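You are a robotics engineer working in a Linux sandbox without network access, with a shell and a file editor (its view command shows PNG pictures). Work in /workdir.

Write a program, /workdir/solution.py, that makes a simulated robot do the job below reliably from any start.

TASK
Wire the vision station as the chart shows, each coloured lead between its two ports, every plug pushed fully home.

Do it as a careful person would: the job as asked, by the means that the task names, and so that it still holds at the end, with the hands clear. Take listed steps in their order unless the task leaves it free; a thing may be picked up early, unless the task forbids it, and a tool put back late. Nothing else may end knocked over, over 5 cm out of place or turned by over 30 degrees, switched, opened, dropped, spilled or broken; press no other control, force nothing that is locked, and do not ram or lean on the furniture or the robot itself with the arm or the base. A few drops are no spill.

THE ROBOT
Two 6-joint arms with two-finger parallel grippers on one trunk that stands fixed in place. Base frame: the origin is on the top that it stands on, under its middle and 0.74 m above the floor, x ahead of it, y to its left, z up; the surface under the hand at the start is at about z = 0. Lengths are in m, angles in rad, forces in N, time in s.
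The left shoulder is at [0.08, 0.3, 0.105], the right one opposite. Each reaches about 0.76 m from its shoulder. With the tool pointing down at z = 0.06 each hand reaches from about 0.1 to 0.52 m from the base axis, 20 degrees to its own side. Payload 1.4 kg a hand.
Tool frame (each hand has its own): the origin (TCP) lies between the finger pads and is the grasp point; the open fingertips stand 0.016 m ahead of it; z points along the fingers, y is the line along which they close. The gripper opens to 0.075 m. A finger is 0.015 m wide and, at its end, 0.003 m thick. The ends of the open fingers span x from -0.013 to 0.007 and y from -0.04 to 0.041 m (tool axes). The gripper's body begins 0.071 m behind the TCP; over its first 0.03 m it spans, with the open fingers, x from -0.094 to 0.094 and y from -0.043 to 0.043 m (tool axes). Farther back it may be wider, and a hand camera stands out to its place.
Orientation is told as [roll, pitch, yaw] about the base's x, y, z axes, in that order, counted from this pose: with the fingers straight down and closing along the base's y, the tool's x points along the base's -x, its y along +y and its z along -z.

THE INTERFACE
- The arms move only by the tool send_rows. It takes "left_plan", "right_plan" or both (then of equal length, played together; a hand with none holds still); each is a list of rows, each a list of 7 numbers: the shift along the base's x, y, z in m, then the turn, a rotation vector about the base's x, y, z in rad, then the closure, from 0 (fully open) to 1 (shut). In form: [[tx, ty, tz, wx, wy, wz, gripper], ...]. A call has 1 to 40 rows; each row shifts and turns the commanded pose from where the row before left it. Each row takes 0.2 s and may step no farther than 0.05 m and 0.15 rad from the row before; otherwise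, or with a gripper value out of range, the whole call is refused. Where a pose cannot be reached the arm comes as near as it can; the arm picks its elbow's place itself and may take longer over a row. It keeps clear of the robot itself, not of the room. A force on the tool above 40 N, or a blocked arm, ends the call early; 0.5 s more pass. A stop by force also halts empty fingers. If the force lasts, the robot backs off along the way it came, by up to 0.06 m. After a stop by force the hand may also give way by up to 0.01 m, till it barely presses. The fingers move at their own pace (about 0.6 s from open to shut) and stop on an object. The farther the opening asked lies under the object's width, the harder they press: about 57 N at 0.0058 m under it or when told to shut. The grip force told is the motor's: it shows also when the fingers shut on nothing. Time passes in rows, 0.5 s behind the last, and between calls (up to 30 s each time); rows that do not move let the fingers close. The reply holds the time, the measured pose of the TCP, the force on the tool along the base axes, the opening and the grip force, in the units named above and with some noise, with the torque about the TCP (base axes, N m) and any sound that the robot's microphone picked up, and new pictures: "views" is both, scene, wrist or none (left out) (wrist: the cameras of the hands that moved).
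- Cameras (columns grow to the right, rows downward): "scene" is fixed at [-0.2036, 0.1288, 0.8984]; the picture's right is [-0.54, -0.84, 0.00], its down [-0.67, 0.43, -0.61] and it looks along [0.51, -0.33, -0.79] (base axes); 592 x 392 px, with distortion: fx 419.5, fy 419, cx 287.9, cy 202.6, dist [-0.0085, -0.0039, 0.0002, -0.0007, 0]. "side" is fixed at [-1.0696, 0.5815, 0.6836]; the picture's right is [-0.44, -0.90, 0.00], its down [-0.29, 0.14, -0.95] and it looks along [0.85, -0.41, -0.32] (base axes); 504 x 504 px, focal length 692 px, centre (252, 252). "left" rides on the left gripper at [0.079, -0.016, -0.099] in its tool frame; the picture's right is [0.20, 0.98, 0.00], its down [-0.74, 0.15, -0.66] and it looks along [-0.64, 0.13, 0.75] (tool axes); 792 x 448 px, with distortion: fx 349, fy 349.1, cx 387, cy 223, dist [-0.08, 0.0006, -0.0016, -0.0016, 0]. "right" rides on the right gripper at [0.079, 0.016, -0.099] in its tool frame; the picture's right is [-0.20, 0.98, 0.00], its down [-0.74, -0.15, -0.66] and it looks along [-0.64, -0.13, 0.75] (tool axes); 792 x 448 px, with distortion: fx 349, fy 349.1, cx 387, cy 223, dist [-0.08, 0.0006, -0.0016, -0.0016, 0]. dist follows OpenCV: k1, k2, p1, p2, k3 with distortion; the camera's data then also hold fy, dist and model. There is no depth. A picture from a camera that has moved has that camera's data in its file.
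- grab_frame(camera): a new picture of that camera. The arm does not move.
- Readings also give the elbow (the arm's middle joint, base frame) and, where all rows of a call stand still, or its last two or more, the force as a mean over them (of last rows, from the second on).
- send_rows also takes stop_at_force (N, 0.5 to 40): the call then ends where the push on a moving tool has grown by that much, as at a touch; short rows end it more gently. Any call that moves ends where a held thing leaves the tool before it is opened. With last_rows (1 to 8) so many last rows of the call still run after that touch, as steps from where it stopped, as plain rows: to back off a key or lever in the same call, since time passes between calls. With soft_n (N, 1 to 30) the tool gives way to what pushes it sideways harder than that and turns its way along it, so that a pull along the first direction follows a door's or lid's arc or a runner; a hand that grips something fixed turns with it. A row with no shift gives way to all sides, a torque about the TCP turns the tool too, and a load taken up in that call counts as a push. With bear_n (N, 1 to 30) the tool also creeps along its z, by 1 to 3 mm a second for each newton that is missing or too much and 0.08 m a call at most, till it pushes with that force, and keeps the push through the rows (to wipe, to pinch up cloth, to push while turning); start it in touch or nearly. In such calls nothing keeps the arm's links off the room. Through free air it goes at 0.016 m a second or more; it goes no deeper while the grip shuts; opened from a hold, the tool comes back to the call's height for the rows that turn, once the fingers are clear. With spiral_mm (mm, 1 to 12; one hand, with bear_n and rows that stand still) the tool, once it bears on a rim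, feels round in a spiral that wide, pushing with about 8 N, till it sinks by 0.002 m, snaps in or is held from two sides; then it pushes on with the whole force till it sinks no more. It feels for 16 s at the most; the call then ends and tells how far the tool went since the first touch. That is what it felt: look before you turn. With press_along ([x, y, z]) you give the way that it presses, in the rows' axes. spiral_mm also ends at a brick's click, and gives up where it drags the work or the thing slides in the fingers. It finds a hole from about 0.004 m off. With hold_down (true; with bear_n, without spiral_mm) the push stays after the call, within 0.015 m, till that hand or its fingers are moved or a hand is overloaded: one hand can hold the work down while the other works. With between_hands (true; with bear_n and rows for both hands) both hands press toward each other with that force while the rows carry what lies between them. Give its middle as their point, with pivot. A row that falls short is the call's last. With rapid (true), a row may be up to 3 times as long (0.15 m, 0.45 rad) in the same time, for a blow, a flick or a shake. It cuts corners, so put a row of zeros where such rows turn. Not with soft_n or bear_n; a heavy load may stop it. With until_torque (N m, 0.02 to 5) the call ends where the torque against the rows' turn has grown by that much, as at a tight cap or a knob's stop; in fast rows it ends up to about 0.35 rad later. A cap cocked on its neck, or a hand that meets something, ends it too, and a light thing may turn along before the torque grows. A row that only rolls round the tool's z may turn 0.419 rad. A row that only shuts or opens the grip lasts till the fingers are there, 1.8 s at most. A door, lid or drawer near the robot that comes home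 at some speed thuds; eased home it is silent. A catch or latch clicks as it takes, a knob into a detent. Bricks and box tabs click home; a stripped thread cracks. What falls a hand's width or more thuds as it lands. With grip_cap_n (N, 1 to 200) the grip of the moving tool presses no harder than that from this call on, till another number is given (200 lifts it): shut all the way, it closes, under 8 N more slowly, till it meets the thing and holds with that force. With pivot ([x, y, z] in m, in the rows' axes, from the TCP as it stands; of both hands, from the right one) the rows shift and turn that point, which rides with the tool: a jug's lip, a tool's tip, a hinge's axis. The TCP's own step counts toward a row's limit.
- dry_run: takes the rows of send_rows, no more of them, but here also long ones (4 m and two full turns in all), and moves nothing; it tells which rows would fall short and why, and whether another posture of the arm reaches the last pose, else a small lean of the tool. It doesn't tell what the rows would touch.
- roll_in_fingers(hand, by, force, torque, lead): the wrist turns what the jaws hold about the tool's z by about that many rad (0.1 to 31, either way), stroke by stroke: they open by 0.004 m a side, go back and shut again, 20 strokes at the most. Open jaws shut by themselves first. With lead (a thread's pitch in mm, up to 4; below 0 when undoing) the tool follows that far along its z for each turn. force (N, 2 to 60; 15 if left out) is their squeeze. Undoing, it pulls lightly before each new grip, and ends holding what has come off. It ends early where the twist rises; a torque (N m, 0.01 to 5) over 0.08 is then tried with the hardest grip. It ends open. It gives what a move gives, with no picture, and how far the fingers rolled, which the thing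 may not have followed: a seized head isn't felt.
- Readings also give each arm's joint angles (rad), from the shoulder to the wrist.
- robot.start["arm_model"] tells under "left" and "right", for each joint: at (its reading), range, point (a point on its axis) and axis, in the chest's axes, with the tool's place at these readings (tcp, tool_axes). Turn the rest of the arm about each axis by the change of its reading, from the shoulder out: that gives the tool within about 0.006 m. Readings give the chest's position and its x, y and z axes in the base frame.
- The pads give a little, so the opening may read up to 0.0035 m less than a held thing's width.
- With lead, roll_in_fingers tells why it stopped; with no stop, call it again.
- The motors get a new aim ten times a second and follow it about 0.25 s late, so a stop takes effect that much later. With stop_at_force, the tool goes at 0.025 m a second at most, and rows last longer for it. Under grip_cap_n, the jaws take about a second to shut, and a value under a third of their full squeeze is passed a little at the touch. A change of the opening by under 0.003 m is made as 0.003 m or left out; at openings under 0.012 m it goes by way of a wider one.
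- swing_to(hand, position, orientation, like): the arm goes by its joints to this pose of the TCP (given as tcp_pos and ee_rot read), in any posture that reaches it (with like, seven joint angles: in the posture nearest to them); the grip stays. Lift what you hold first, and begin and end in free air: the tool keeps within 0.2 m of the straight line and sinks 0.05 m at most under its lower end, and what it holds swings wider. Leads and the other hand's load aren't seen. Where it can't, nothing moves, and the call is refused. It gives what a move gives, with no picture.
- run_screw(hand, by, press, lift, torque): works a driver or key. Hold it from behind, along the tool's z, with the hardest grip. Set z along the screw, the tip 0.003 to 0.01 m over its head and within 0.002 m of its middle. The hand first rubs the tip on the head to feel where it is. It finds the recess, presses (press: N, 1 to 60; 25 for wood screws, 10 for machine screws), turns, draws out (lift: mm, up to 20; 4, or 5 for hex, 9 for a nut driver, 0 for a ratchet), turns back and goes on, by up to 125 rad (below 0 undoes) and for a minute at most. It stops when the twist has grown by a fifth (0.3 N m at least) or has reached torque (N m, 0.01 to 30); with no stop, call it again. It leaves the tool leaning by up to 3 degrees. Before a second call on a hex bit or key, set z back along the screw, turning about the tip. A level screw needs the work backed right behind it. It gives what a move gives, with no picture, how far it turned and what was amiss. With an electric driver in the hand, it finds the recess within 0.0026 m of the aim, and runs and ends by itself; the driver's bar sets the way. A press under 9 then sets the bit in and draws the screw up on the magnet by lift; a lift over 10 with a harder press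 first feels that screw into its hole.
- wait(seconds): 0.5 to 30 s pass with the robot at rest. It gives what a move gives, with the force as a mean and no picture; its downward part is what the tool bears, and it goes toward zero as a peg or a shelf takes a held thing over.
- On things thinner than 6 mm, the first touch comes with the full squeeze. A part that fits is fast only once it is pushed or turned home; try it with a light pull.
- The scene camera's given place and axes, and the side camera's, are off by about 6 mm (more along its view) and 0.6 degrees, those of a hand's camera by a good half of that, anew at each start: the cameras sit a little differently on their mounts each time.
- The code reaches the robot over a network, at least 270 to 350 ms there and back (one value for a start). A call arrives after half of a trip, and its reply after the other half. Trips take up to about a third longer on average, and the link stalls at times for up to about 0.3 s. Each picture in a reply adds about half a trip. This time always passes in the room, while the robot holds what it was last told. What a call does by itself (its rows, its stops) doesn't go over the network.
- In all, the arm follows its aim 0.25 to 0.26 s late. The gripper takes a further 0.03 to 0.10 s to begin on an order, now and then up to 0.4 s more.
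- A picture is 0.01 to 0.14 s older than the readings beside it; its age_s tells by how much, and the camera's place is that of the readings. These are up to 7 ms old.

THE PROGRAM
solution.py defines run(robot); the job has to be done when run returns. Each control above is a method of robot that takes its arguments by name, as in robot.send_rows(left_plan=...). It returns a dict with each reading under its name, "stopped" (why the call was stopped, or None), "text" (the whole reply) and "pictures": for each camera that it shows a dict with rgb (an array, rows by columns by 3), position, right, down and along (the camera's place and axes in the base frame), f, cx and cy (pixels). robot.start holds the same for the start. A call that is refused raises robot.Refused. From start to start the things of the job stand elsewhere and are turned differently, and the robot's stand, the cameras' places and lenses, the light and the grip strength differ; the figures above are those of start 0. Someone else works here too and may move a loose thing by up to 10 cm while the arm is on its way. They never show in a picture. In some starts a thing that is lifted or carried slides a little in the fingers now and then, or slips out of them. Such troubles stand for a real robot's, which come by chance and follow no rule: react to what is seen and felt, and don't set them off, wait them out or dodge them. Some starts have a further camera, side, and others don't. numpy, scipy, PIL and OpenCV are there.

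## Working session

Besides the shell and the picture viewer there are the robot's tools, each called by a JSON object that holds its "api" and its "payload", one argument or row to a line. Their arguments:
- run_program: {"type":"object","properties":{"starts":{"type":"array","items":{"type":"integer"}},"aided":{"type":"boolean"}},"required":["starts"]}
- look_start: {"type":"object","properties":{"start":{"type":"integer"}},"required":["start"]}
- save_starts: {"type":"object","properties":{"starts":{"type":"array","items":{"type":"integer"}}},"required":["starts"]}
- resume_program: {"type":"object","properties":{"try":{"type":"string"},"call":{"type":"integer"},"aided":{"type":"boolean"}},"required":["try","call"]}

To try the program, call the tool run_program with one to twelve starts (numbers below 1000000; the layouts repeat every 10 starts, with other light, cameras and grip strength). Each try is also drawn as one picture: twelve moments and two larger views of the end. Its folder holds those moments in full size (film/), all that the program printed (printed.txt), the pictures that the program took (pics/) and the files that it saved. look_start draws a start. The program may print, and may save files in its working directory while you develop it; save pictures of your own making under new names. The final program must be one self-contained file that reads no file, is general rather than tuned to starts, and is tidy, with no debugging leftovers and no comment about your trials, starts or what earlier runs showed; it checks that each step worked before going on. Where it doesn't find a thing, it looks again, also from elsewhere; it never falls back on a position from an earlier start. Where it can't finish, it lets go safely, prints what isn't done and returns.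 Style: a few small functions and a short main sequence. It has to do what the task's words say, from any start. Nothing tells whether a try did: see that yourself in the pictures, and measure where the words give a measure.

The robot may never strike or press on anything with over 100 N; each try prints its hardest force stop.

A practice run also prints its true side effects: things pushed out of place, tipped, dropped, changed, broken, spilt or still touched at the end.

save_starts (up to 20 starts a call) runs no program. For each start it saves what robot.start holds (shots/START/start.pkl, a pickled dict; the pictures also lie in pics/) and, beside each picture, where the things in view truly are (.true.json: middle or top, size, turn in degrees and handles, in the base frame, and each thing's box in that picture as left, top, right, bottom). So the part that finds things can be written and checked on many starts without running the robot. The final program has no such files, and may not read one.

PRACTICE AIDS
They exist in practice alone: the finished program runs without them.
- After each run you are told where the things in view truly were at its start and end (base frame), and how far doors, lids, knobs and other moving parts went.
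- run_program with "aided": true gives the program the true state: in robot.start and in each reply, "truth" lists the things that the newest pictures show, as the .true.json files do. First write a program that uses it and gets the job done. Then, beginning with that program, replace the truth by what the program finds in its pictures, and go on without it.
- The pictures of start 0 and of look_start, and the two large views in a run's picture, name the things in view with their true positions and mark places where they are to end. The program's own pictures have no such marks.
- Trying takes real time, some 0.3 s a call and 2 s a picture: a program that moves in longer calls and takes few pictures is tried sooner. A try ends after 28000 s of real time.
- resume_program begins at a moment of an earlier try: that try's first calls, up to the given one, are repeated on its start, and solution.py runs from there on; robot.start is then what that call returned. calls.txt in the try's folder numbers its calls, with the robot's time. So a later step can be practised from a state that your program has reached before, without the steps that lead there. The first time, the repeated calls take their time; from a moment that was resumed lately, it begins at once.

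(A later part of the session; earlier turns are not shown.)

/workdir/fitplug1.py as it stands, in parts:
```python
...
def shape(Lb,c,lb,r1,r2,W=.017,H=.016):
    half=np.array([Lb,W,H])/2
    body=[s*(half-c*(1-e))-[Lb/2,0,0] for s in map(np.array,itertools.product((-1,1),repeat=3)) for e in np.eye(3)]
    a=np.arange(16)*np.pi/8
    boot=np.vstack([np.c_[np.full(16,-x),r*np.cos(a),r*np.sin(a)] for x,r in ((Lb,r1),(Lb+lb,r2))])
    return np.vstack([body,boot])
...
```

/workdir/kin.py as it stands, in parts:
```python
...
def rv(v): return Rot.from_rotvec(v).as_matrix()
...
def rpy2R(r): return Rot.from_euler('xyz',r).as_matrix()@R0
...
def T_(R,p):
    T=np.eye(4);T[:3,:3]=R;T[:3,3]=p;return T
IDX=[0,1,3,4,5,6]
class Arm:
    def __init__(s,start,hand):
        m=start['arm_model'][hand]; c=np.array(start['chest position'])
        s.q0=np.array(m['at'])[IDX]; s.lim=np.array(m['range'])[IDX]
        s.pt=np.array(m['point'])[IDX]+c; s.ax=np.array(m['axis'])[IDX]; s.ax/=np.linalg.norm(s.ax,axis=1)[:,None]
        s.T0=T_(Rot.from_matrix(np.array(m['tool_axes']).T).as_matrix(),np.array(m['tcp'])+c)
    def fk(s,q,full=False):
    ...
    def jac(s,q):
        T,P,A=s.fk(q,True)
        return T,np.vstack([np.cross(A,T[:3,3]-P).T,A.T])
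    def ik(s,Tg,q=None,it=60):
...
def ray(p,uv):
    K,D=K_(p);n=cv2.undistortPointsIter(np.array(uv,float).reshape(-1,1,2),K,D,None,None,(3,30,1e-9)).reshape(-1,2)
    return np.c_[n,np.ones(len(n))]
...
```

View /workdir/tmp/a.png

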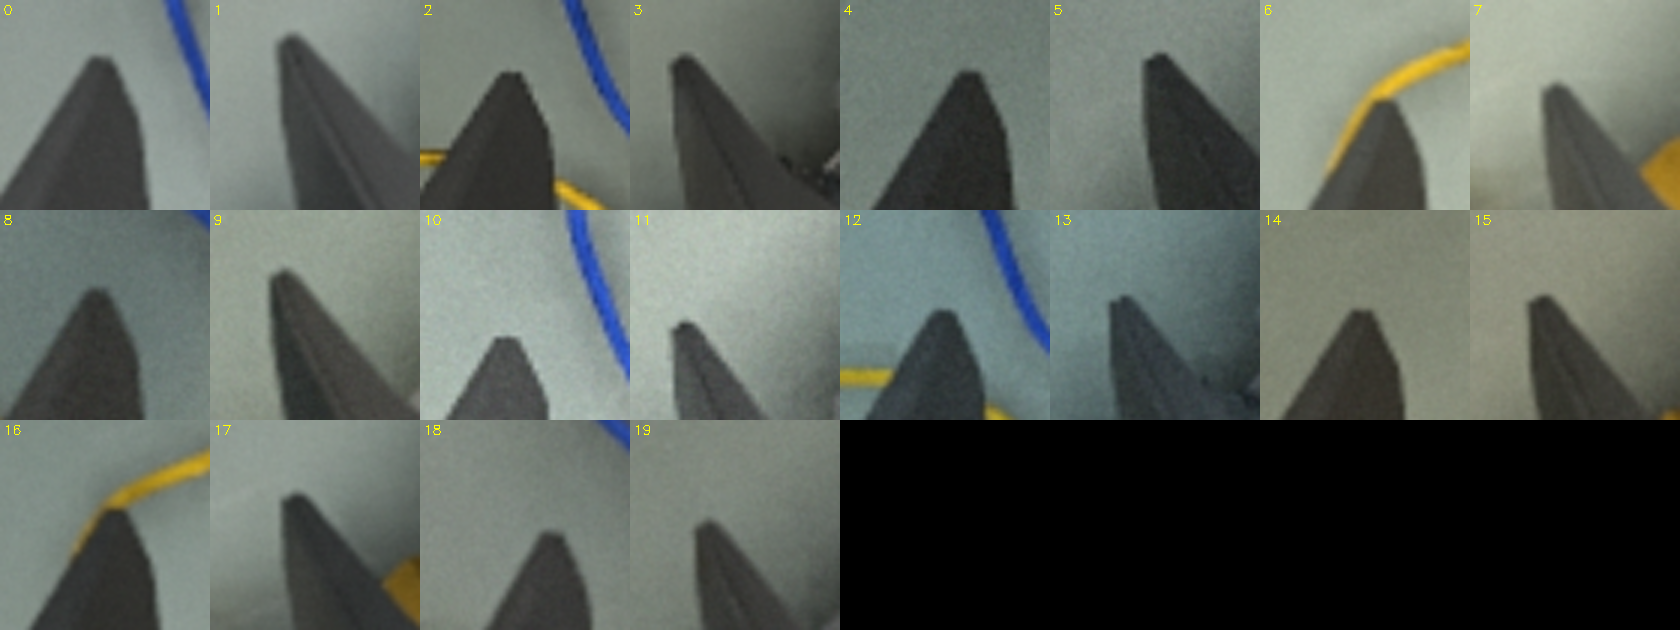

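```bash
cd /workdir; python3 - <<'EOF'
from kin import *
import pickle
np.set_printoptions(precision=3,suppress=True,linewidth=200)
L=pickle.load(open('runs/002_start0/log.pkl','rb'))
a=Arm(L['start'],'right');log=L['log'];r0=log[0]['rows'][0]
for e in log[1:14]:
    q=np.array(e['rep']['right_joint angles'])[IDX]
    q,_=a.ik(T_(rpy2R(e['rep']['right_ee_rot']),e['rep']['right_tcp_pos']),q)
    C=e['cmd'].copy(); C[:3,3]-=r0[:3]; C[:3,:3]=rv(-r0[3:6])@C[:3,:3]
    c,_=a.ik(C,q);T,J=a.jac(q)
    tau=-J.T@np.r_[e['rep']['right_wrist_force'],e['rep']['right_torque']]
    print(q,np.round((c-q)*1e3,1),tau)
print(tau/(c-q))
# fingertips
def tip(rgb,x0,y0):
    P=cv2.GaussianBlur(rgb[y0-25:y0+35,x0-25:x0+25].max(2).astype(np.float32),(0,0),.7)
    P=cv2.resize(P,None,fx=4,fy=4,interpolation=cv2.INTER_CUBIC)
    th=(np.median(P[:30])+np.median(P[-30:,80:130]))/2
    n,lab=cv2.connectedComponents((P<th).astype(np.uint8));m=lab==np.bincount(lab[-1][lab[-1]>0]).argmax()
    y=np.argmax(m.any(1))
    prof=[(np.flatnonzero(m[y+4*d])[[0,-1]]+[0,1])/4-.5+x0-25 for d in (2,5,10,15,20)]
    c=np.array([prof[0].mean(),y/4-.5+y0-25])
    return c,np.array(prof)-c[0]
R=[];PR=[]
for s in range(20):
    p=pickle.load(open(f'shots/{s}/start.pkl','rb'))['pictures']['right']
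    try:
        (l,pl),(r,pr)=tip(p['rgb'],283,189),tip(p['rgb'],485,152)
    except Exception as ex: continue
    if abs(np.linalg.norm(l-r)-203)<15: R.append(np.r_[l,r]);PR.append(np.c_[pl,pr])
R=np.array(R);print(len(R),R.mean(0),R.std(0));print(np.median(PR,0))
M=T_(rv([-0.5161,-0.6316,1.689]),[0.079,0.0165,-0.0995])
d=ray(p,R.mean(0).reshape(2,2))@M[:3,:3].T
for z in (0.012,0.014,0.016): print(M[:3,3]+d*((z-M[2,3])/d[:,2])[:,None])
EOF
```

```text
[ 0.294  0.239  1.314  1.517  1.53  -0.474] [  1.1   1.1   6.4 -18.7 -12.2 -11.9] [ 0.222  0.032  0.347  0.311 -0.147  0.037]
[-0.088  0.378  1.558  0.86   1.204 -0.801] [ -2.9  35.8  -4.3 -16.  -13.3  -7.5] [-0.291  0.163 -0.284 -0.384  0.152 -0.203]
[ 0.058  0.175  1.862  0.732  1.239 -0.664] [  1.7  11.   -3.1 -16.9   4.9   5.9] [ 0.231  0.212  0.728  0.488 -0.077  0.082]
[ 0.264 -0.012  2.065  0.658  1.321 -0.468] [ -0.   10.9   5.6 -24.2   4.4   5.2] [0.032 0.47  1.294 0.763 0.037 0.08 ]
[ 0.536 -0.14   2.191  0.617  1.444 -0.221] [ -5.7  10.3   5.2 -24.5   0.    0.2] [ 0.293  0.247  0.681  0.393 -0.139  0.046]
[ 0.848 -0.173  2.219  0.609  1.594  0.054] [-11.4   7.4   9.9 -28.2  -5.2  -4.3] [-0.175  0.226  0.72   0.467  0.061  0.048]
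[ 1.124 -0.044  2.1    0.609  1.724  0.299] [-13.2  19.9  -0.9 -19.3  -5.8  -5.6] [ 0.299 -0.306 -1.017 -0.635 -0.132  0.099]
[1.052 0.039 2.118 0.49  1.704 0.237] [-24.1  24.3  18.8 -35.  -24.8 -18.5] [-0.262  0.229  0.125 -0.058  0.095 -0.031]
[0.854 0.019 2.165 0.472 1.612 0.061] [-23.8  10.    9.2 -31.2 -26.  -17. ] [ 0.042  0.239  0.775  0.47  -0.021  0.021]
[ 0.582  0.024  2.155  0.473  1.481 -0.178] [-19.1  34.3 -12.8 -18.1 -21.6 -13.8] [ 0.099 -0.243 -0.871 -0.608 -0.071  0.001]
[ 0.337  0.125  2.042  0.507  1.369 -0.399] [-12.5  38.  -23.    2.2 -18.2  -8.6] [-0.193 -0.256 -0.718 -0.439  0.084 -0.079]
[ 0.159  0.272  1.84   0.638  1.266 -0.592] [-27.4  53.1 -32.  -32.7   4.7   2.8] [-1.54   0.67  -1.089 -0.809  0.384  0.1  ]
[ 0.068  0.422  1.556  1.062  1.083 -0.824] [ -86.6  111.2  -56.  -309.9  132.8   88.5] [-6.448  5.478 -2.506 -3.821  1.614  0.957]
[74.442 49.242 44.765 12.33  12.157 10.808]
16 [288.367 187.359 488.133 153.016] [5.744 7.732 7.629 5.891]
[[ -4.438   4.438  -4.125   4.125]
 [ -6.375   6.     -5.188   7.125]
 [ -9.5     8.25   -5.188  11.25 ]
 [-12.5    10.5    -5.062  15.938]
 [-15.625  12.375  -5.     20.312]]
[[ 0.01  -0.037  0.012]
 [ 0.009  0.04   0.012]]
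[[ 0.009 -0.038  0.014]
 [ 0.008  0.04   0.014]]
[[ 0.007 -0.039  0.016]
 [ 0.007  0.041  0.016]]
```

```bash
cd /workdir
cat > core.py <<'EOF'
"""Wires the vision station with the right arm, guided by its hand camera."""
import itertools

import cv2
import numpy as np

# Station frame: origin on the bench under the middle of the controller's front,
# x along the row, y into the fronts, z up.
PORT_Z = 0.042
PORTS = {"LIGHT": (-0.2358, "round"), "CAMERA": (-0.160, "lan"), "OUT 1": (-0.085, "round"),
         "OUT 2": (-0.051, "round"), "LAN": (-0.017, "lan"), "USB": (0.017, "usb"),
         "IN 1": (0.051, "round"), "IN 2": (0.085, "round"), "BEACON": (0.160, "usb"),
         "SENSOR": (0.2358, "round")}
MOUTHS = {"round": (0.0066, 0.0066), "lan": (0.0132, 0.009), "usb": (0.0132, 0.0056)}
NOSES = {"round": 0.010, "lan": 0.013, "usb": 0.009}
LED = (0.0951, 0.0379)
PRINT_SPOTS = ([(x, 0.021) for x in np.linspace(-0.085, 0.085, 11)]
               + [(x, 0.038) for x in np.linspace(-0.075, 0.015, 6)]
               + [(x + d, 0.021) for x in (-0.2358, -0.16, 0.16, 0.2358) for d in (-0.013, 0, 0.013)])
TEXEL = 0.0004
HUES = {"red": (2, 18), "green": (130, 25), "blue": (225, 18), "yellow": (49, 12)}

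JOINTS = [0, 1, 3, 4, 5, 6]
STIFFNESS = np.array([80, 80, 80, 10, 10, 10.0])
PLAY = np.array([0.005, 0.012, 0.009, 0.011, 0.010, 0.007])
FINGERTIPS = np.array([[0.007, -0.0392, 0.016], [0.007, 0.0408, 0.016]])
TIP_PIXELS = [(288, 187), (488, 153)]
TIP_SHAPES = [[(-2, 0), (2.5, 0), (8, 10), (12.4, 20), (-15.6, 20)],
              [(-2, 0), (2, 0), (20.3, 20), (-5, 20), (-5.2, 4)]]
TILT = 0.65


class Trouble(Exception):
    """A step did not work."""


# ---------------------------------------------------------------- geometry

def pose(shift=(0, 0, 0), turn=(0, 0, 0)):
    T = np.eye(4)
    T[:3, :3] = cv2.Rodrigues(np.array(turn, float))[0]
    T[:3, 3] = shift
    return T


def turn_of(R):
    w = np.array([R[2, 1] - R[1, 2], R[0, 2] - R[2, 0], R[1, 0] - R[0, 1]]) / 2
    return w if R.trace() > 2.9999 else cv2.Rodrigues(np.array(R))[0].ravel()


def step_between(A, B):
    """Shift and rotation vector, in base axes, that take pose A to pose B."""
    return np.r_[B[:3, 3] - A[:3, 3], turn_of(B[:3, :3] @ A[:3, :3].T)]


def stepped(A, step):
    T = pose(turn=step[3:]) @ A
    T[:3, 3] = A[:3, 3] + step[:3]
    return T


def apply(T, points):
    return np.asarray(points) @ T[:3, :3].T + T[:3, 3]


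inv = np.linalg.inv
DOWN = np.diag([-1.0, 1, -1, 1])
MOUNT = pose((0.079, 0.0165, -0.0995), (-0.5161, -0.6316, 1.689))


def hand_pose(position, yaw, tilt):
    """Tool pose whose fingers lean by tilt from straight down toward yaw."""
    return pose(position, (0, 0, yaw)) @ pose(turn=(0, -tilt, 0)) @ DOWN


def robust_fit(residual, x0, prior, rounds=4, start=None):
    """Gauss-Newton with a Cauchy loss and a Gaussian prior; returns estimate and covariance."""
    x, information = x0.copy() if start is None else start.copy(), inv(prior)
    for k in range(rounds):
        r = residual(x)
        J = np.array([residual(x + d) - r for d in 1e-5 * np.eye(len(x))]).T / 1e-5
        JW = J.T / (1 + (r / max(2.0, np.median(np.abs(r)) * 2)) ** 2)
        covariance = inv(JW @ J + information)
        x -= covariance @ (JW @ r + information @ (x - x0))
    return x, covariance


# ---------------------------------------------------------------- arm

class Arm:
    """The right arm: kinematics, and moves that make up for the joints' friction."""

    def __init__(self, robot):
        self.robot = robot
        model, chest = robot.start["arm_model"]["right"], robot.start["chest position"]
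        self.q0, self.limits, self.points, axes = (
            np.array(model[key])[JOINTS] for key in ("at", "range", "point", "axis"))
        self.points += chest
        self.axes = axes / np.linalg.norm(axes, axis=1)[:, None]
        self.tool0 = pose(np.add(model["tcp"], chest),
                          cv2.Rodrigues(np.array(model["tool_axes"]).T)[0].ravel())
        self.q, self.grip, self.load = self.q0, 0.0, np.zeros(6)
        self.read(robot.start)
        self.command = self.q.copy()
        self.lead = np.array([-PLAY, PLAY])

    def chain(self, q):
        """Tool pose, and a point and the direction of each joint's axis."""
        T, points, axes = np.eye(4), [], []
        for point, axis, angle in zip(self.points, self.axes, q - self.q0):
            points.append(apply(T, point))
            axes.append(T[:3, :3] @ axis)
            link = pose(turn=axis * angle)
            link[:3, 3] = point - link[:3, :3] @ point
            T = T @ link
        return T @ self.tool0, np.array(points), np.array(axes)

    def fk(self, q):
        return self.chain(q)[0]

    def jacobian(self, q):
        T, points, axes = self.chain(q)
        return T, np.vstack([np.cross(axes, T[:3, 3] - points).T, axes.T])

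    def ik(self, target, q, margin=0.08):
        """Joint angles nearest to the target pose, and by how much they miss it."""
        weight = np.array([1, 1, 1, 0.2, 0.2, 0.2])
        for _ in range(40):
            T, J = self.jacobian(q)
            miss, J = step_between(T, target) * weight, J * weight[:, None]
            if miss @ miss < 1e-12:
                break
            d = np.linalg.solve(J.T @ J + 1e-5 * np.eye(6), J.T @ miss)
            q = np.clip(q + d * min(1, 0.4 / np.abs(d).max()),
                        self.limits[:, 0] + margin, self.limits[:, 1] - margin)
        return q, np.linalg.norm(miss)

    def read(self, reply):
        roll, pitch, yaw = reply["right_ee_rot"]
        T = hand_pose(reply["right_tcp_pos"], yaw, -pitch) @ pose(turn=(-roll, 0, 0))
        self.q = self.ik(T, np.array(reply["right_joint angles"])[JOINTS], -0.1)[0]
        self.width, self.reply = reply["right_width"], reply

    def send(self, commands):
        """Plays commanded joint angles, one a row; False where the robot ended them early."""
        poses = [self.fk(q) for q in [self.command] + commands]
        rows = []
        for A, B in zip(poses, poses[1:]):
            step = step_between(A, B)
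            n = 1 + int(max(np.linalg.norm(step[:3]) / 0.045, np.linalg.norm(step[3:]) / 0.14))
            rows += [[*map(float, step / n), float(self.grip)]] * n
        for k in range(0, len(rows), 40):
            reply = self.robot.send_rows(right_plan=rows[k:k + 40])
            self.read(reply)
            if reply["stopped"] or "out of reach" in reply["text"]:
                print("move ended early:", reply["stopped"] or "out of reach")
                self.command, self.lead = self.q.copy(), np.array([-PLAY, PLAY])
                return False
        self.command = commands[-1]
        return True

    def follow(self, path, free=True):
        """Runs through joint angles, each command leading by the joint's dead band."""
        commands, last, command = [], self.q, self.command
        start, moving = self.q, np.zeros(6)
        for q in path:
            way = np.sign(q - last) * (np.abs(q - last) > 0.0007)
            moving = np.where(way != 0, way, moving)
            command = q + np.where(moving > 0, self.lead[1],
                                   np.where(moving < 0, self.lead[0], self.lead.mean(0)))
            commands.append(command)
            last = np.where(way != 0, q, last)
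        done = self.send(commands + [command])
        if done and free:
            miss = np.clip(path[-1] - self.q, -0.015, 0.015)
            self.lead += miss * (moving != 0) * np.where([moving < 0, moving > 0], 0.7, 0.35)
        return done

    def set_width(self, width, rows=3):
        self.grip = float(np.clip(1 - width / 0.075, 0, 1))
        return self.send([self.command] * rows)


# ---------------------------------------------------------------- pictures

class View:
    """A hand camera picture with its lens and its pose in the base frame."""

    def __init__(self, picture, T):
        self.rgb, self.T = picture["rgb"].astype(np.float32), T
        self.grey = self.rgb.mean(2)
        self.K = np.array([[picture["f"], 0, picture["cx"]],
                           [0, picture.get("fy", picture["f"]), picture["cy"]], [0, 0, 1.0]])
        self.dist = np.array(picture.get("dist", np.zeros(5)), float)

    def project(self, points, T=None):
        p = apply(inv(self.T if T is None else T), points)
        x, y = (p[..., k] / np.maximum(p[..., 2], 0.005) for k in (0, 1))
        k1, k2, p1, p2, k3 = self.dist
        r2 = np.minimum(x * x + y * y, 3.5)
        radial = 1 + r2 * (k1 + r2 * (k2 + r2 * k3))
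        u = x * radial + 2 * p1 * x * y + p2 * (r2 + 2 * x * x)
        v = y * radial + 2 * p2 * x * y + p1 * (r2 + 2 * y * y)
        return np.stack([u, v], -1) * self.K.diagonal()[:2] + self.K[:2, 2]

    def on_level(self, pixels, z):
        """Where the pixels' rays meet the level z, and how deep that is in the view."""
        flat = cv2.undistortPointsIter(np.reshape(pixels, (-1, 1, 2)).astype(float), self.K,
                                       self.dist, None, None, (3, 20, 1e-6)).reshape(-1, 2)
        rays = np.c_[flat, np.ones(len(flat))] @ self.T[:3, :3].T
        depth = (z - self.T[2, 3]) / np.minimum(rays[:, 2], -1e-3)
        return self.T[:3, 3] + rays * depth[:, None], depth

    def holds(self, pixels, margin=3):
        size = np.array(self.grey.shape[::-1])
        return ((pixels > margin) & (pixels < size - 1 - margin)).all(-1)


def sample(image, pixels):
    pixels = pixels.astype(np.float32)
    return cv2.remap(image, pixels[..., 0], pixels[..., 1], cv2.INTER_LINEAR,
                     borderMode=cv2.BORDER_REPLICATE)


def best_match(image, template):
    """Sub-pixel offset of the template from the image's middle, and its correlation."""
    score = cv2.matchTemplate(image, template, cv2.TM_CCOEFF_NORMED)
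    _, best, _, (x, y) = cv2.minMaxLoc(score)
    if not (0 < x < score.shape[1] - 1 and 0 < y < score.shape[0] - 1):
        return np.zeros(2), 0.0
    fine = [(a - c) / (2 * (a - 2 * b + c) - 1e-9)
            for a, b, c in (score[y, x - 1:x + 2], score[y - 1:y + 2, x])]
    return np.add((x, y), fine) - (np.array(score.shape[::-1]) - 1) / 2, best


def spot_template(width, height, round_):
    """A dark port, or lamp, on a plain front."""
    nx, ny = int((width / 2 + 0.004) / TEXEL), int((height / 2 + 0.004) / TEXEL)
    y, x = np.abs(np.mgrid[-ny:ny + 1, -nx:nx + 1]) * TEXEL
    outside = np.hypot(x, y) - width / 2 if round_ else np.maximum(x - width / 2, y - height / 2)
    return cv2.GaussianBlur(np.clip(outside / TEXEL + 0.5, 0, 1).astype(np.float32), (0, 0), 1.3)


def find_fingertip(view, pixel, shape):
    template = np.ones((8 * 27, 8 * 45), np.float32)
    corners = (np.array(shape) + (22, 6) + 0.5) * 8
    corners[corners[:, 1] > 200, 1] += 4
    cv2.fillPoly(template, [corners.round().astype(np.int32)], 0)
    template = cv2.GaussianBlur(cv2.resize(template, (45, 27), interpolation=cv2.INTER_AREA), (0, 0), 0.8)
    x, y = pixel
    offset, score = best_match(view.rgb[y - 36:y + 51, x - 52:x + 53].max(2), template)
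    return pixel + offset, score


def dark_spots(view):
    """Pixels that are darker than a whole ring around them, darkest first."""
    level = np.log(cv2.GaussianBlur(view.grey, (0, 0), 1.2) + 10)
    depth = np.zeros_like(level)
    for radius in (7, 11):
        ring = np.zeros((2 * radius + 1,) * 2, np.uint8)
        cv2.circle(ring, (radius, radius), radius, 1)
        depth = np.maximum(depth, cv2.erode(level, ring) - level)
    depth = cv2.GaussianBlur(depth, (0, 0), 1.5)
    rows, columns = np.nonzero((depth == cv2.dilate(depth, np.ones((13, 13)))) & (depth > 0.08))
    return np.c_[columns, rows][np.argsort(-depth[rows, columns])[:45]].astype(float)


def find_port_row(view):
    """Station pose that explains most dark spots as ports, with those ports and spots."""
    pixels = dark_spots(view)
    if len(pixels) < 6:
        return None
    places = view.on_level(pixels, PORT_Z)[0] @ [1, 1j, 0]
    camera = view.T[:3, 3] @ [1, 1j, 0]
    xs = np.array([x for x, _ in PORTS.values()])
    best, found = 4.5, None
    for a, b in itertools.permutations(places, 2):
        for xa, xb in itertools.combinations(xs, 2):
            along = (b - a) / (xb - xa)
            if abs(abs(along) - 1) > 0.2 or ((camera - a) / along).imag > 0:
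                continue
            gaps = np.abs((a + (xs - xa) * along)[:, None] - places)
            slack = 0.003 + 0.35 * np.abs((xs - xa) * (xs - xb))
            fits = gaps.min(1) < slack
            score = np.sum(fits * (1 - gaps.min(1) / 0.02))
            if score > best:
                middle = a - xa * along
                best, found = score, ((middle.real, middle.imag, np.angle(along)),
                                      xs[fits], pixels[gaps.argmin(1)[fits]])
    return found


class Tracker:
    """Kalman filter for the station's pose and for the errors of arm and camera.

    State: station x, y, yaw; camera mount (6); fixed joint errors (6); joint errors
    that change with the posture (6); scale error of the learnt print.
    """

    SPREAD = np.r_[0.05, 0.05, 0.2, [0.003] * 3, [0.006] * 3, 0.01, 0.025, 0.025, [0.04] * 3,
                   [0.004] * 3, [0.008] * 3, 0.01]

    def __init__(self, arm):
        self.arm, self.q = arm, arm.q
        self.x, self.P = np.zeros(22), np.diag(self.SPREAD ** 2)
        self.marks, self.seen = [], 0

    def station(self, x=None):
        x = self.x if x is None else x
        return pose((x[0], x[1], 0), (0, 0, x[2]))

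    def joint_error(self, q):
        return self.x[9:15] + self.x[15:21] * self.memory(q)

    def memory(self, q):
        return np.exp(-np.linalg.norm(q - self.q) / 0.5 - 0.005)

    def tool(self):
        return self.arm.fk(self.arm.q + self.joint_error(self.arm.q))

    def mount(self, x):
        return MOUNT @ pose(x[3:6], x[6:9])

    def camera(self, x):
        return self.arm.fk(self.q + x[9:15] + x[15:21]) @ self.mount(x)

    def on_front(self, spots, x):
        """Base frame points of (along, above the ports, is learnt print) on the fronts."""
        along, up, learnt = np.moveaxis(np.asarray(spots, float), -1, 0)
        return apply(self.station(x),
                     np.stack([along, 0 * up, PORT_Z + up * (1 + learnt * x[21])], -1))

    def front_pixels(self, view, spot, nx, ny):
        rows, columns = np.mgrid[-ny:ny + 1, -nx:nx + 1] * TEXEL
        return view.project(self.on_front(spot + np.stack([columns, rows, 0 * rows], -1), self.x))

    def look(self):
        """Takes a picture and corrects the state by the marks that it shows."""
        picture = self.arm.robot.grab_frame(camera="right")["pictures"]["right"]
        keep = np.ones(22)
        keep[15:21] = self.memory(self.arm.q)
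        self.q, self.x = self.arm.q, self.x * keep
        self.P = self.P * np.outer(keep, keep) + np.diag((1 - keep ** 2) * self.SPREAD ** 2)
        view = View(picture, self.camera(self.x))
        self.match(view)
        return view

    def match(self, view):
        x0, self.seen = self.x, 0
        for reach in (0.011, 0.003):
            spots, pixels = self.find_marks(view, reach)
            if len(spots) < 3:
                self.x = x0
                break
            self.x, P = robust_fit(self.mark_residual(view, spots, pixels, 0.35), x0, self.P,
                                   start=self.x)
            view.T = self.camera(self.x)
        else:
            misses = np.linalg.norm(view.project(self.on_front(spots, self.x)) - pixels, axis=1)
            self.P, self.seen = P, int(np.sum(misses < 1))
        view.T = self.camera(self.x)

    def mark_residual(self, view, spots, pixels, noise):
        return lambda x: (view.project(self.on_front(spots, x), self.camera(x)) - pixels).ravel() / noise

    def find_marks(self, view, reach):
        spots, pixels, n = [], [], int(reach / TEXEL)
        for spot, template in self.marks:
            ny, nx = np.array(template.shape) // 2
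            grid = self.front_pixels(view, spot, nx + n, ny + n)
            fineness = np.ptp(grid[:, nx + n], axis=0).max() / len(grid)
            if fineness < 0.2 or not view.holds(grid[n:-n, n:-n]).all():
                continue
            if fineness < 0.6:
                template = cv2.GaussianBlur(template, (0, 0), 0.45 / fineness)
            offset, score = best_match(sample(view.grey, grid), template)
            if score > 0.85:
                spots.append(spot)
                pixels.append(view.project(self.on_front(spot + np.r_[offset * TEXEL, 0], self.x)))
        return np.array(spots), np.array(pixels)

    def find_fingers(self, view):
        """Places the camera on the hand by the tips of the open fingers."""
        pixels, scores = zip(*map(find_fingertip, [view] * 2, TIP_PIXELS, TIP_SHAPES))
        if min(scores) < 0.9:
            return False
        self.x, self.P = robust_fit(
            lambda x: (view.project(FINGERTIPS, self.mount(x)) - pixels).ravel() / 0.6, self.x, self.P)
        view.T = self.camera(self.x)
        return True

    def find_station(self, view):
        found = find_port_row(view)
        if found is None:
            return False
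        before = self.x.copy(), self.P
        self.x[:3], xs, pixels = found
        spots = np.c_[xs, np.zeros((len(xs), 2))]
        self.x, self.P = robust_fit(self.mark_residual(view, spots, pixels, 2.0), self.x, self.P)
        self.marks = [(np.array([x, 0, 0]), spot_template(*MOUTHS[kind], kind == "round"))
                      for x, kind in PORTS.values()]
        self.marks.append((np.r_[LED, 0], spot_template(0.005, 0.005, True)))
        view.T = self.camera(self.x)
        self.match(view)
        if self.seen < 6:
            (self.x, self.P), self.marks = before, []
        return self.seen >= 6

    def learn_print(self, view, spots):
        """Keeps patches of the labels as marks, for when plugs hide the ports."""
        for spot in spots:
            grid = self.front_pixels(view, np.r_[spot, 1], 20, 15)
            if view.holds(grid).all() and (grid[..., 1] < 175 - 0.17 * (grid[..., 0] - 288)).all():
                self.marks.append((np.r_[spot, 1], sample(view.grey, grid)))


# ---------------------------------------------------------------- plugs
# Plug frame: origin in the middle of the body's front face, x along the nose, z up.

def plug_corners():
    """The chamfered body's 24 corners, then two rings of 16 for the boot."""
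    half, ring = np.array([0.0299, 0.0173, 0.016]) / 2, np.arange(16) * np.pi / 8
    body = [np.multiply(signs, half - 0.003 * (1 - axis)) - (half[0], 0, 0)
            for signs in itertools.product((-1, 1), repeat=3) for axis in np.eye(3)]
    return np.vstack([body] + [np.c_[np.full(16, x), r * np.cos(ring), r * np.sin(ring)]
                               for x, r in ((-0.0299, 0.0054), (-0.042, 0.0034))])


PLUG = plug_corners()
MIDDLE = np.array([-0.015, 0, 0])


def colour_map(view, colour):
    hue, saturation, _ = cv2.split(cv2.cvtColor(cv2.GaussianBlur(view.rgb, (0, 0), 0.6), cv2.COLOR_RGB2HSV))
    middle, spread = HUES[colour]
    return (np.clip((spread - np.abs((hue - middle + 180) % 360 - 180)) / 4 + 0.5, 0, 1)
            * np.clip((saturation - 0.25) / 0.2, 0, 1))


def plug_outline(view, T):
    """Points of the plug on its outline in the picture, and the outward normals there."""
    pixels = view.project(apply(T, PLUG)).astype(np.float32)
    hulls = [cv2.convexHull(pixels[a:b], returnPoints=False).ravel() + a for a, b in ((0, 24), (24, 56))]
    points, normals = [], []
    for hull, other in zip(hulls, hulls[::-1]):
        for i, j in zip(hull, np.roll(hull, -1)):
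            edge = pixels[j] - pixels[i]
            length = np.linalg.norm(edge)
            n = min(int(length / 1.5 + 0.5), 40) * (min(i, j) < 40)
            for t in (np.arange(n) + 0.5) / max(n, 1):
                if cv2.pointPolygonTest(pixels[other], tuple(map(float, pixels[i] + t * edge)), True) < -1.5:
                    points.append(PLUG[i] + t * (PLUG[j] - PLUG[i]))
                    normals.append((edge[1] / length, -edge[0] / length))
    return np.reshape(points, (-1, 3)), np.reshape(normals, (-1, 2))


def find_edges(view, colours, pixels, normals, reach):
    """Where the colour ends along each normal, to a fraction of a pixel."""
    along = np.arange(-reach - 3, reach + 3.1, 0.5)
    sums = sample(colours, pixels[:, None] + along[:, None] * normals[:, None]).cumsum(1)
    drop, along = (2 * sums[:, 6:-6] - sums[:, :-12] - sums[:, 12:]) / 6, along[6:-6] + 0.25
    best = (drop - 0.02 * np.abs(along)).argmax(1)
    edges = pixels + along[best, None] * normals
    across = np.arange(-2.5, 2.6, 0.5)
    for _ in range(2):
        rgb = sample(view.rgb, edges[:, None] + across[:, None] * normals[:, None])
        rgb -= rgb[:, -2:].mean(1, keepdims=True)
        inner = rgb[:, :2].mean(1, keepdims=True)
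        share = np.clip((rgb * inner).sum(2) / ((inner ** 2).sum(2) + 1), 0, 1)
        edges += (share.sum(1, keepdims=True) - len(across) / 2) / 2 * normals
    return edges, (drop[np.arange(len(best)), best] > 0.5) & view.holds(edges)


def fit_plug(view, colours, guess, spread, reaches=(8, 5, 3, 2), start=None):
    """Plug pose that fits its outline, and the share of the outline that agrees."""
    def placed(x):
        return guess @ pose(MIDDLE + x[:3], x[3:]) @ pose(-MIDDLE)

    def misses(x):
        return ((view.project(apply(placed(x), points[found])) - edges[found]) * normals[found]).sum(1)

    x = np.zeros(6) if start is None else np.array(start, float)
    for reach in reaches:
        points, normals = plug_outline(view, placed(x))
        if len(points) < 12:
            return guess, 0.0
        edges, found = find_edges(view, colours, view.project(apply(placed(x), points)), normals, reach)
        if found.sum() < 10:
            return guess, 0.0
        x, _ = robust_fit(lambda x: misses(x) / 0.4, np.zeros(6), np.diag(np.square(spread)), 2, x)
    return placed(x), np.sum(np.abs(misses(x)) < 0.8) / len(points)


def silhouette(view, T, corner=(0, 0), shape=None):
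    mask = np.zeros(view.grey.shape if shape is None else shape, np.uint8)
    pixels = ((view.project(apply(T, PLUG)) - corner) * 16).astype(np.int32)
    for part in (pixels[:24], pixels[24:]):
        cv2.fillConvexPoly(mask, cv2.convexHull(part), 1, shift=4)
    return mask


def overlap(view, colours, T, middle, size):
    """How well the plug at this pose covers the colour in a window of the picture."""
    corner = np.maximum(np.subtract(middle, size), 0).astype(int)
    window = colours[corner[1]:corner[1] + 2 * size, corner[0]:corner[0] + 2 * size]
    mask = silhouette(view, T, corner, window.shape)
    return (mask * window).sum() / (np.maximum(mask, window).sum() + 1)


LYING = (0.01, 0.01, 0.002, 0.1, 0.08, 0.3)


def lying_plugs(view, colour, hidden):
    """Poses of the plugs of this colour that the picture shows on the bench."""
    colours = colour_map(view, colour)
    thickness = cv2.distanceTransform(((colours > 0.5) & ~hidden).astype(np.uint8), cv2.DIST_L2, 5)
    thickness = cv2.GaussianBlur(thickness, (0, 0), 2)
    rows, columns = np.nonzero((thickness == cv2.dilate(thickness, np.ones((15, 15)))) & (thickness > 2.5))
    plugs = []
    for pixel in zip(columns, rows):
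        (place,), (depth,) = view.on_level(pixel, 0.008)
        scale = view.K[0, 0] / depth
        if not 0.004 < thickness[pixel[::-1]] / scale < 0.016:
            continue
        guesses = [pose(place, (0, 0, yaw)) @ pose(-MIDDLE) for yaw in np.arange(24) * np.pi / 12]
        guesses.sort(key=lambda T: -overlap(view, colours, T, pixel, int(0.035 * scale)))
        guesses = [guesses[0], next(T for T in guesses if T[:3, 0] @ guesses[0][:3, 0] < -0.5)]
        T, quality = max((fit_plug(view, colours, T, LYING) for T in guesses), key=lambda fit: fit[1])
        if quality > 0.55 and all(np.linalg.norm(T[:3, 3] - other[:3, 3]) > 0.02 for other in plugs):
            plugs.append(T)
    return plugs


# ---------------------------------------------------------------- the hand

class Hand:
    """Moves the true tool, as the tracker knows it."""

    def __init__(self, robot):
        self.arm = Arm(robot)
        self.eye = Tracker(self.arm)

    def move(self, *targets, pace=0.025, free=True):
        arm, path, T = self.arm, [], self.eye.tool()
        q = arm.q + self.eye.joint_error(arm.q)
        for target in targets:
            step = step_between(T, target)
            n = 1 + int(max(np.linalg.norm(step[:3]), np.linalg.norm(step[3:]) / 5) / pace)
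            for k in range(n):
                q = arm.ik(stepped(T, step * (k + 1) / n), q)[0]
                path.append(q - self.eye.joint_error(q - self.eye.x[9:15]))
            T = target
        return arm.follow(path, free)

    def settle(self, target, tolerance, tries=4):
        for _ in range(tries):
            if np.linalg.norm(step_between(self.eye.tool(), target) * [1, 1, 1, 0.03, 0.03, 0.03]) < tolerance:
                break
            self.move(target, pace=0.01)

    def before_station(self, x, y, z, tilt, yaw=0.0):
        return self.eye.station() @ hand_pose((x, y, z), np.pi / 2 + yaw, tilt)


def survey(hand):
    eye = hand.eye
    fingers = False
    for place, yaw, tilt in (((0.28, -0.32, 0.14), 0.0, 0.1), ((0.26, -0.22, 0.22), 0.8, 0.65),
                             ((0.22, -0.18, 0.22), 0.8, 0.65), ((0.30, -0.25, 0.22), 0.8, 0.65)):
        hand.move(hand_pose(place, yaw, tilt))
        view = eye.look()
        fingers = fingers or eye.find_fingers(view)
        if fingers and (eye.marks or tilt > 0.5 and eye.find_station(view)):
            break
    else:
        raise Trouble("the station was not found")
    for x, y, z, tilt, yaw in ((0.12, -0.14, 0.15, 0.35, -0.4), (-0.08, -0.1, 0.15, 0.3, 0.4)):
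        hand.move(hand.before_station(x, y, z, tilt, yaw))
        eye.look()
    for x in (-0.17, 0.0, 0.17):
        hand.move(hand.before_station(x, -0.07, 0.15, 0.85))
        view = eye.look()
        eye.learn_print(view, [s for s in PRINT_SPOTS if abs(s[0] - x * 1.15) < 0.098])
EOF
cat > rec.py <<'EOF'
"""dev: record / replay robot calls"""
import pickle, numpy as np, cv2, os, sys
np.set_printoptions(precision=4,suppress=True,linewidth=200)
class Rec:
    def __init__(s,robot): s._r=robot; s.start=robot.start; s.Refused=robot.Refused; s.log=[]
    def __getattr__(s,n):
        def f(**kw):
            r=getattr(s._r,n)(**kw); s.log.append((n,kw,r)); return r
        return f
    def save(s):
        def slim(r):
            r=dict(r); r['pictures']={c:{**p,'rgb':cv2.imencode('.png',p['rgb'])[1]} for c,p in (r.get('pictures') or {}).items()}; return r
        pickle.dump(dict(start=slim(s.start),log=[(n,k,slim(r)) for n,k,r in s.log]),open('rec.pkl','wb'))
class End(BaseException): pass
def fat(r):
    r=dict(r); r['pictures']={c:{**p,'rgb':cv2.imdecode(p['rgb'],1)} for c,p in r['pictures'].items()}; return r
class Replay:
    Refused=RuntimeError
    def __init__(s,d):
        L=pickle.load(open(d+'/rec.pkl','rb')); s.start=fat(L['start']); s.all=L['log']; s.log=[]
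    def __getattr__(s,n):
        def f(**kw):
            k=len(s.log)
            if k>=len(s.all) or s.all[k][0]!=n: raise End((k,n))
            s.log.append((n,kw,None)); return fat(s.all[k][2])
        return f
EOF
cat > solution.py <<'EOF'
import sys
sys.path.insert(0,'/workdir')
import rec, exp1
def run(robot):
    r=rec.Rec(robot)
    try: exp1.run(r)
    finally: r.save()
EOF
cat > exp1.py <<'EOF'
from core import *
import core
_look=Tracker.look
def look(s):
    v=_look(s); print(len(s.arm.robot.log),'look seen',s.seen,'st',s.x[:3],'mount',s.x[3:6]*1e3,'o',np.round(s.x[9:15]*1e3,0),'w',np.round(s.x[15:21]*1e3,0),round(s.x[21],4)); return v
Tracker.look=look
def run(robot):
    hand=Hand(robot);eye=hand.eye
    survey(hand); print(len(eye.marks),eye.station(),hand.arm.lead)
    for x,y,z,t,yaw in ((0.3,-0.1,0.15,0.4,-0.5),(0.15,-0.15,0.14,0.1,0),(0,-0.15,0.14,0.1,0),(-0.17,-0.1,0.15,0.2,0.2),(-0.1,-0.08,0.075,0.65,0),(0.1,-0.08,0.075,0.65,0)):
        hand.move(hand.before_station(x,y,z,t,yaw)); v=eye.look()
        for c in HUES:
            for T in lying_plugs(v,c,np.zeros(v.grey.shape,bool)):
                print('   ',c,apply(T,[-0.016,0,0]),round(np.degrees(np.arctan2(T[1,0],T[0,0]))-90,1),np.degrees(T[2,:2]).round(1))
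EOF
```

```text
(no output)
```

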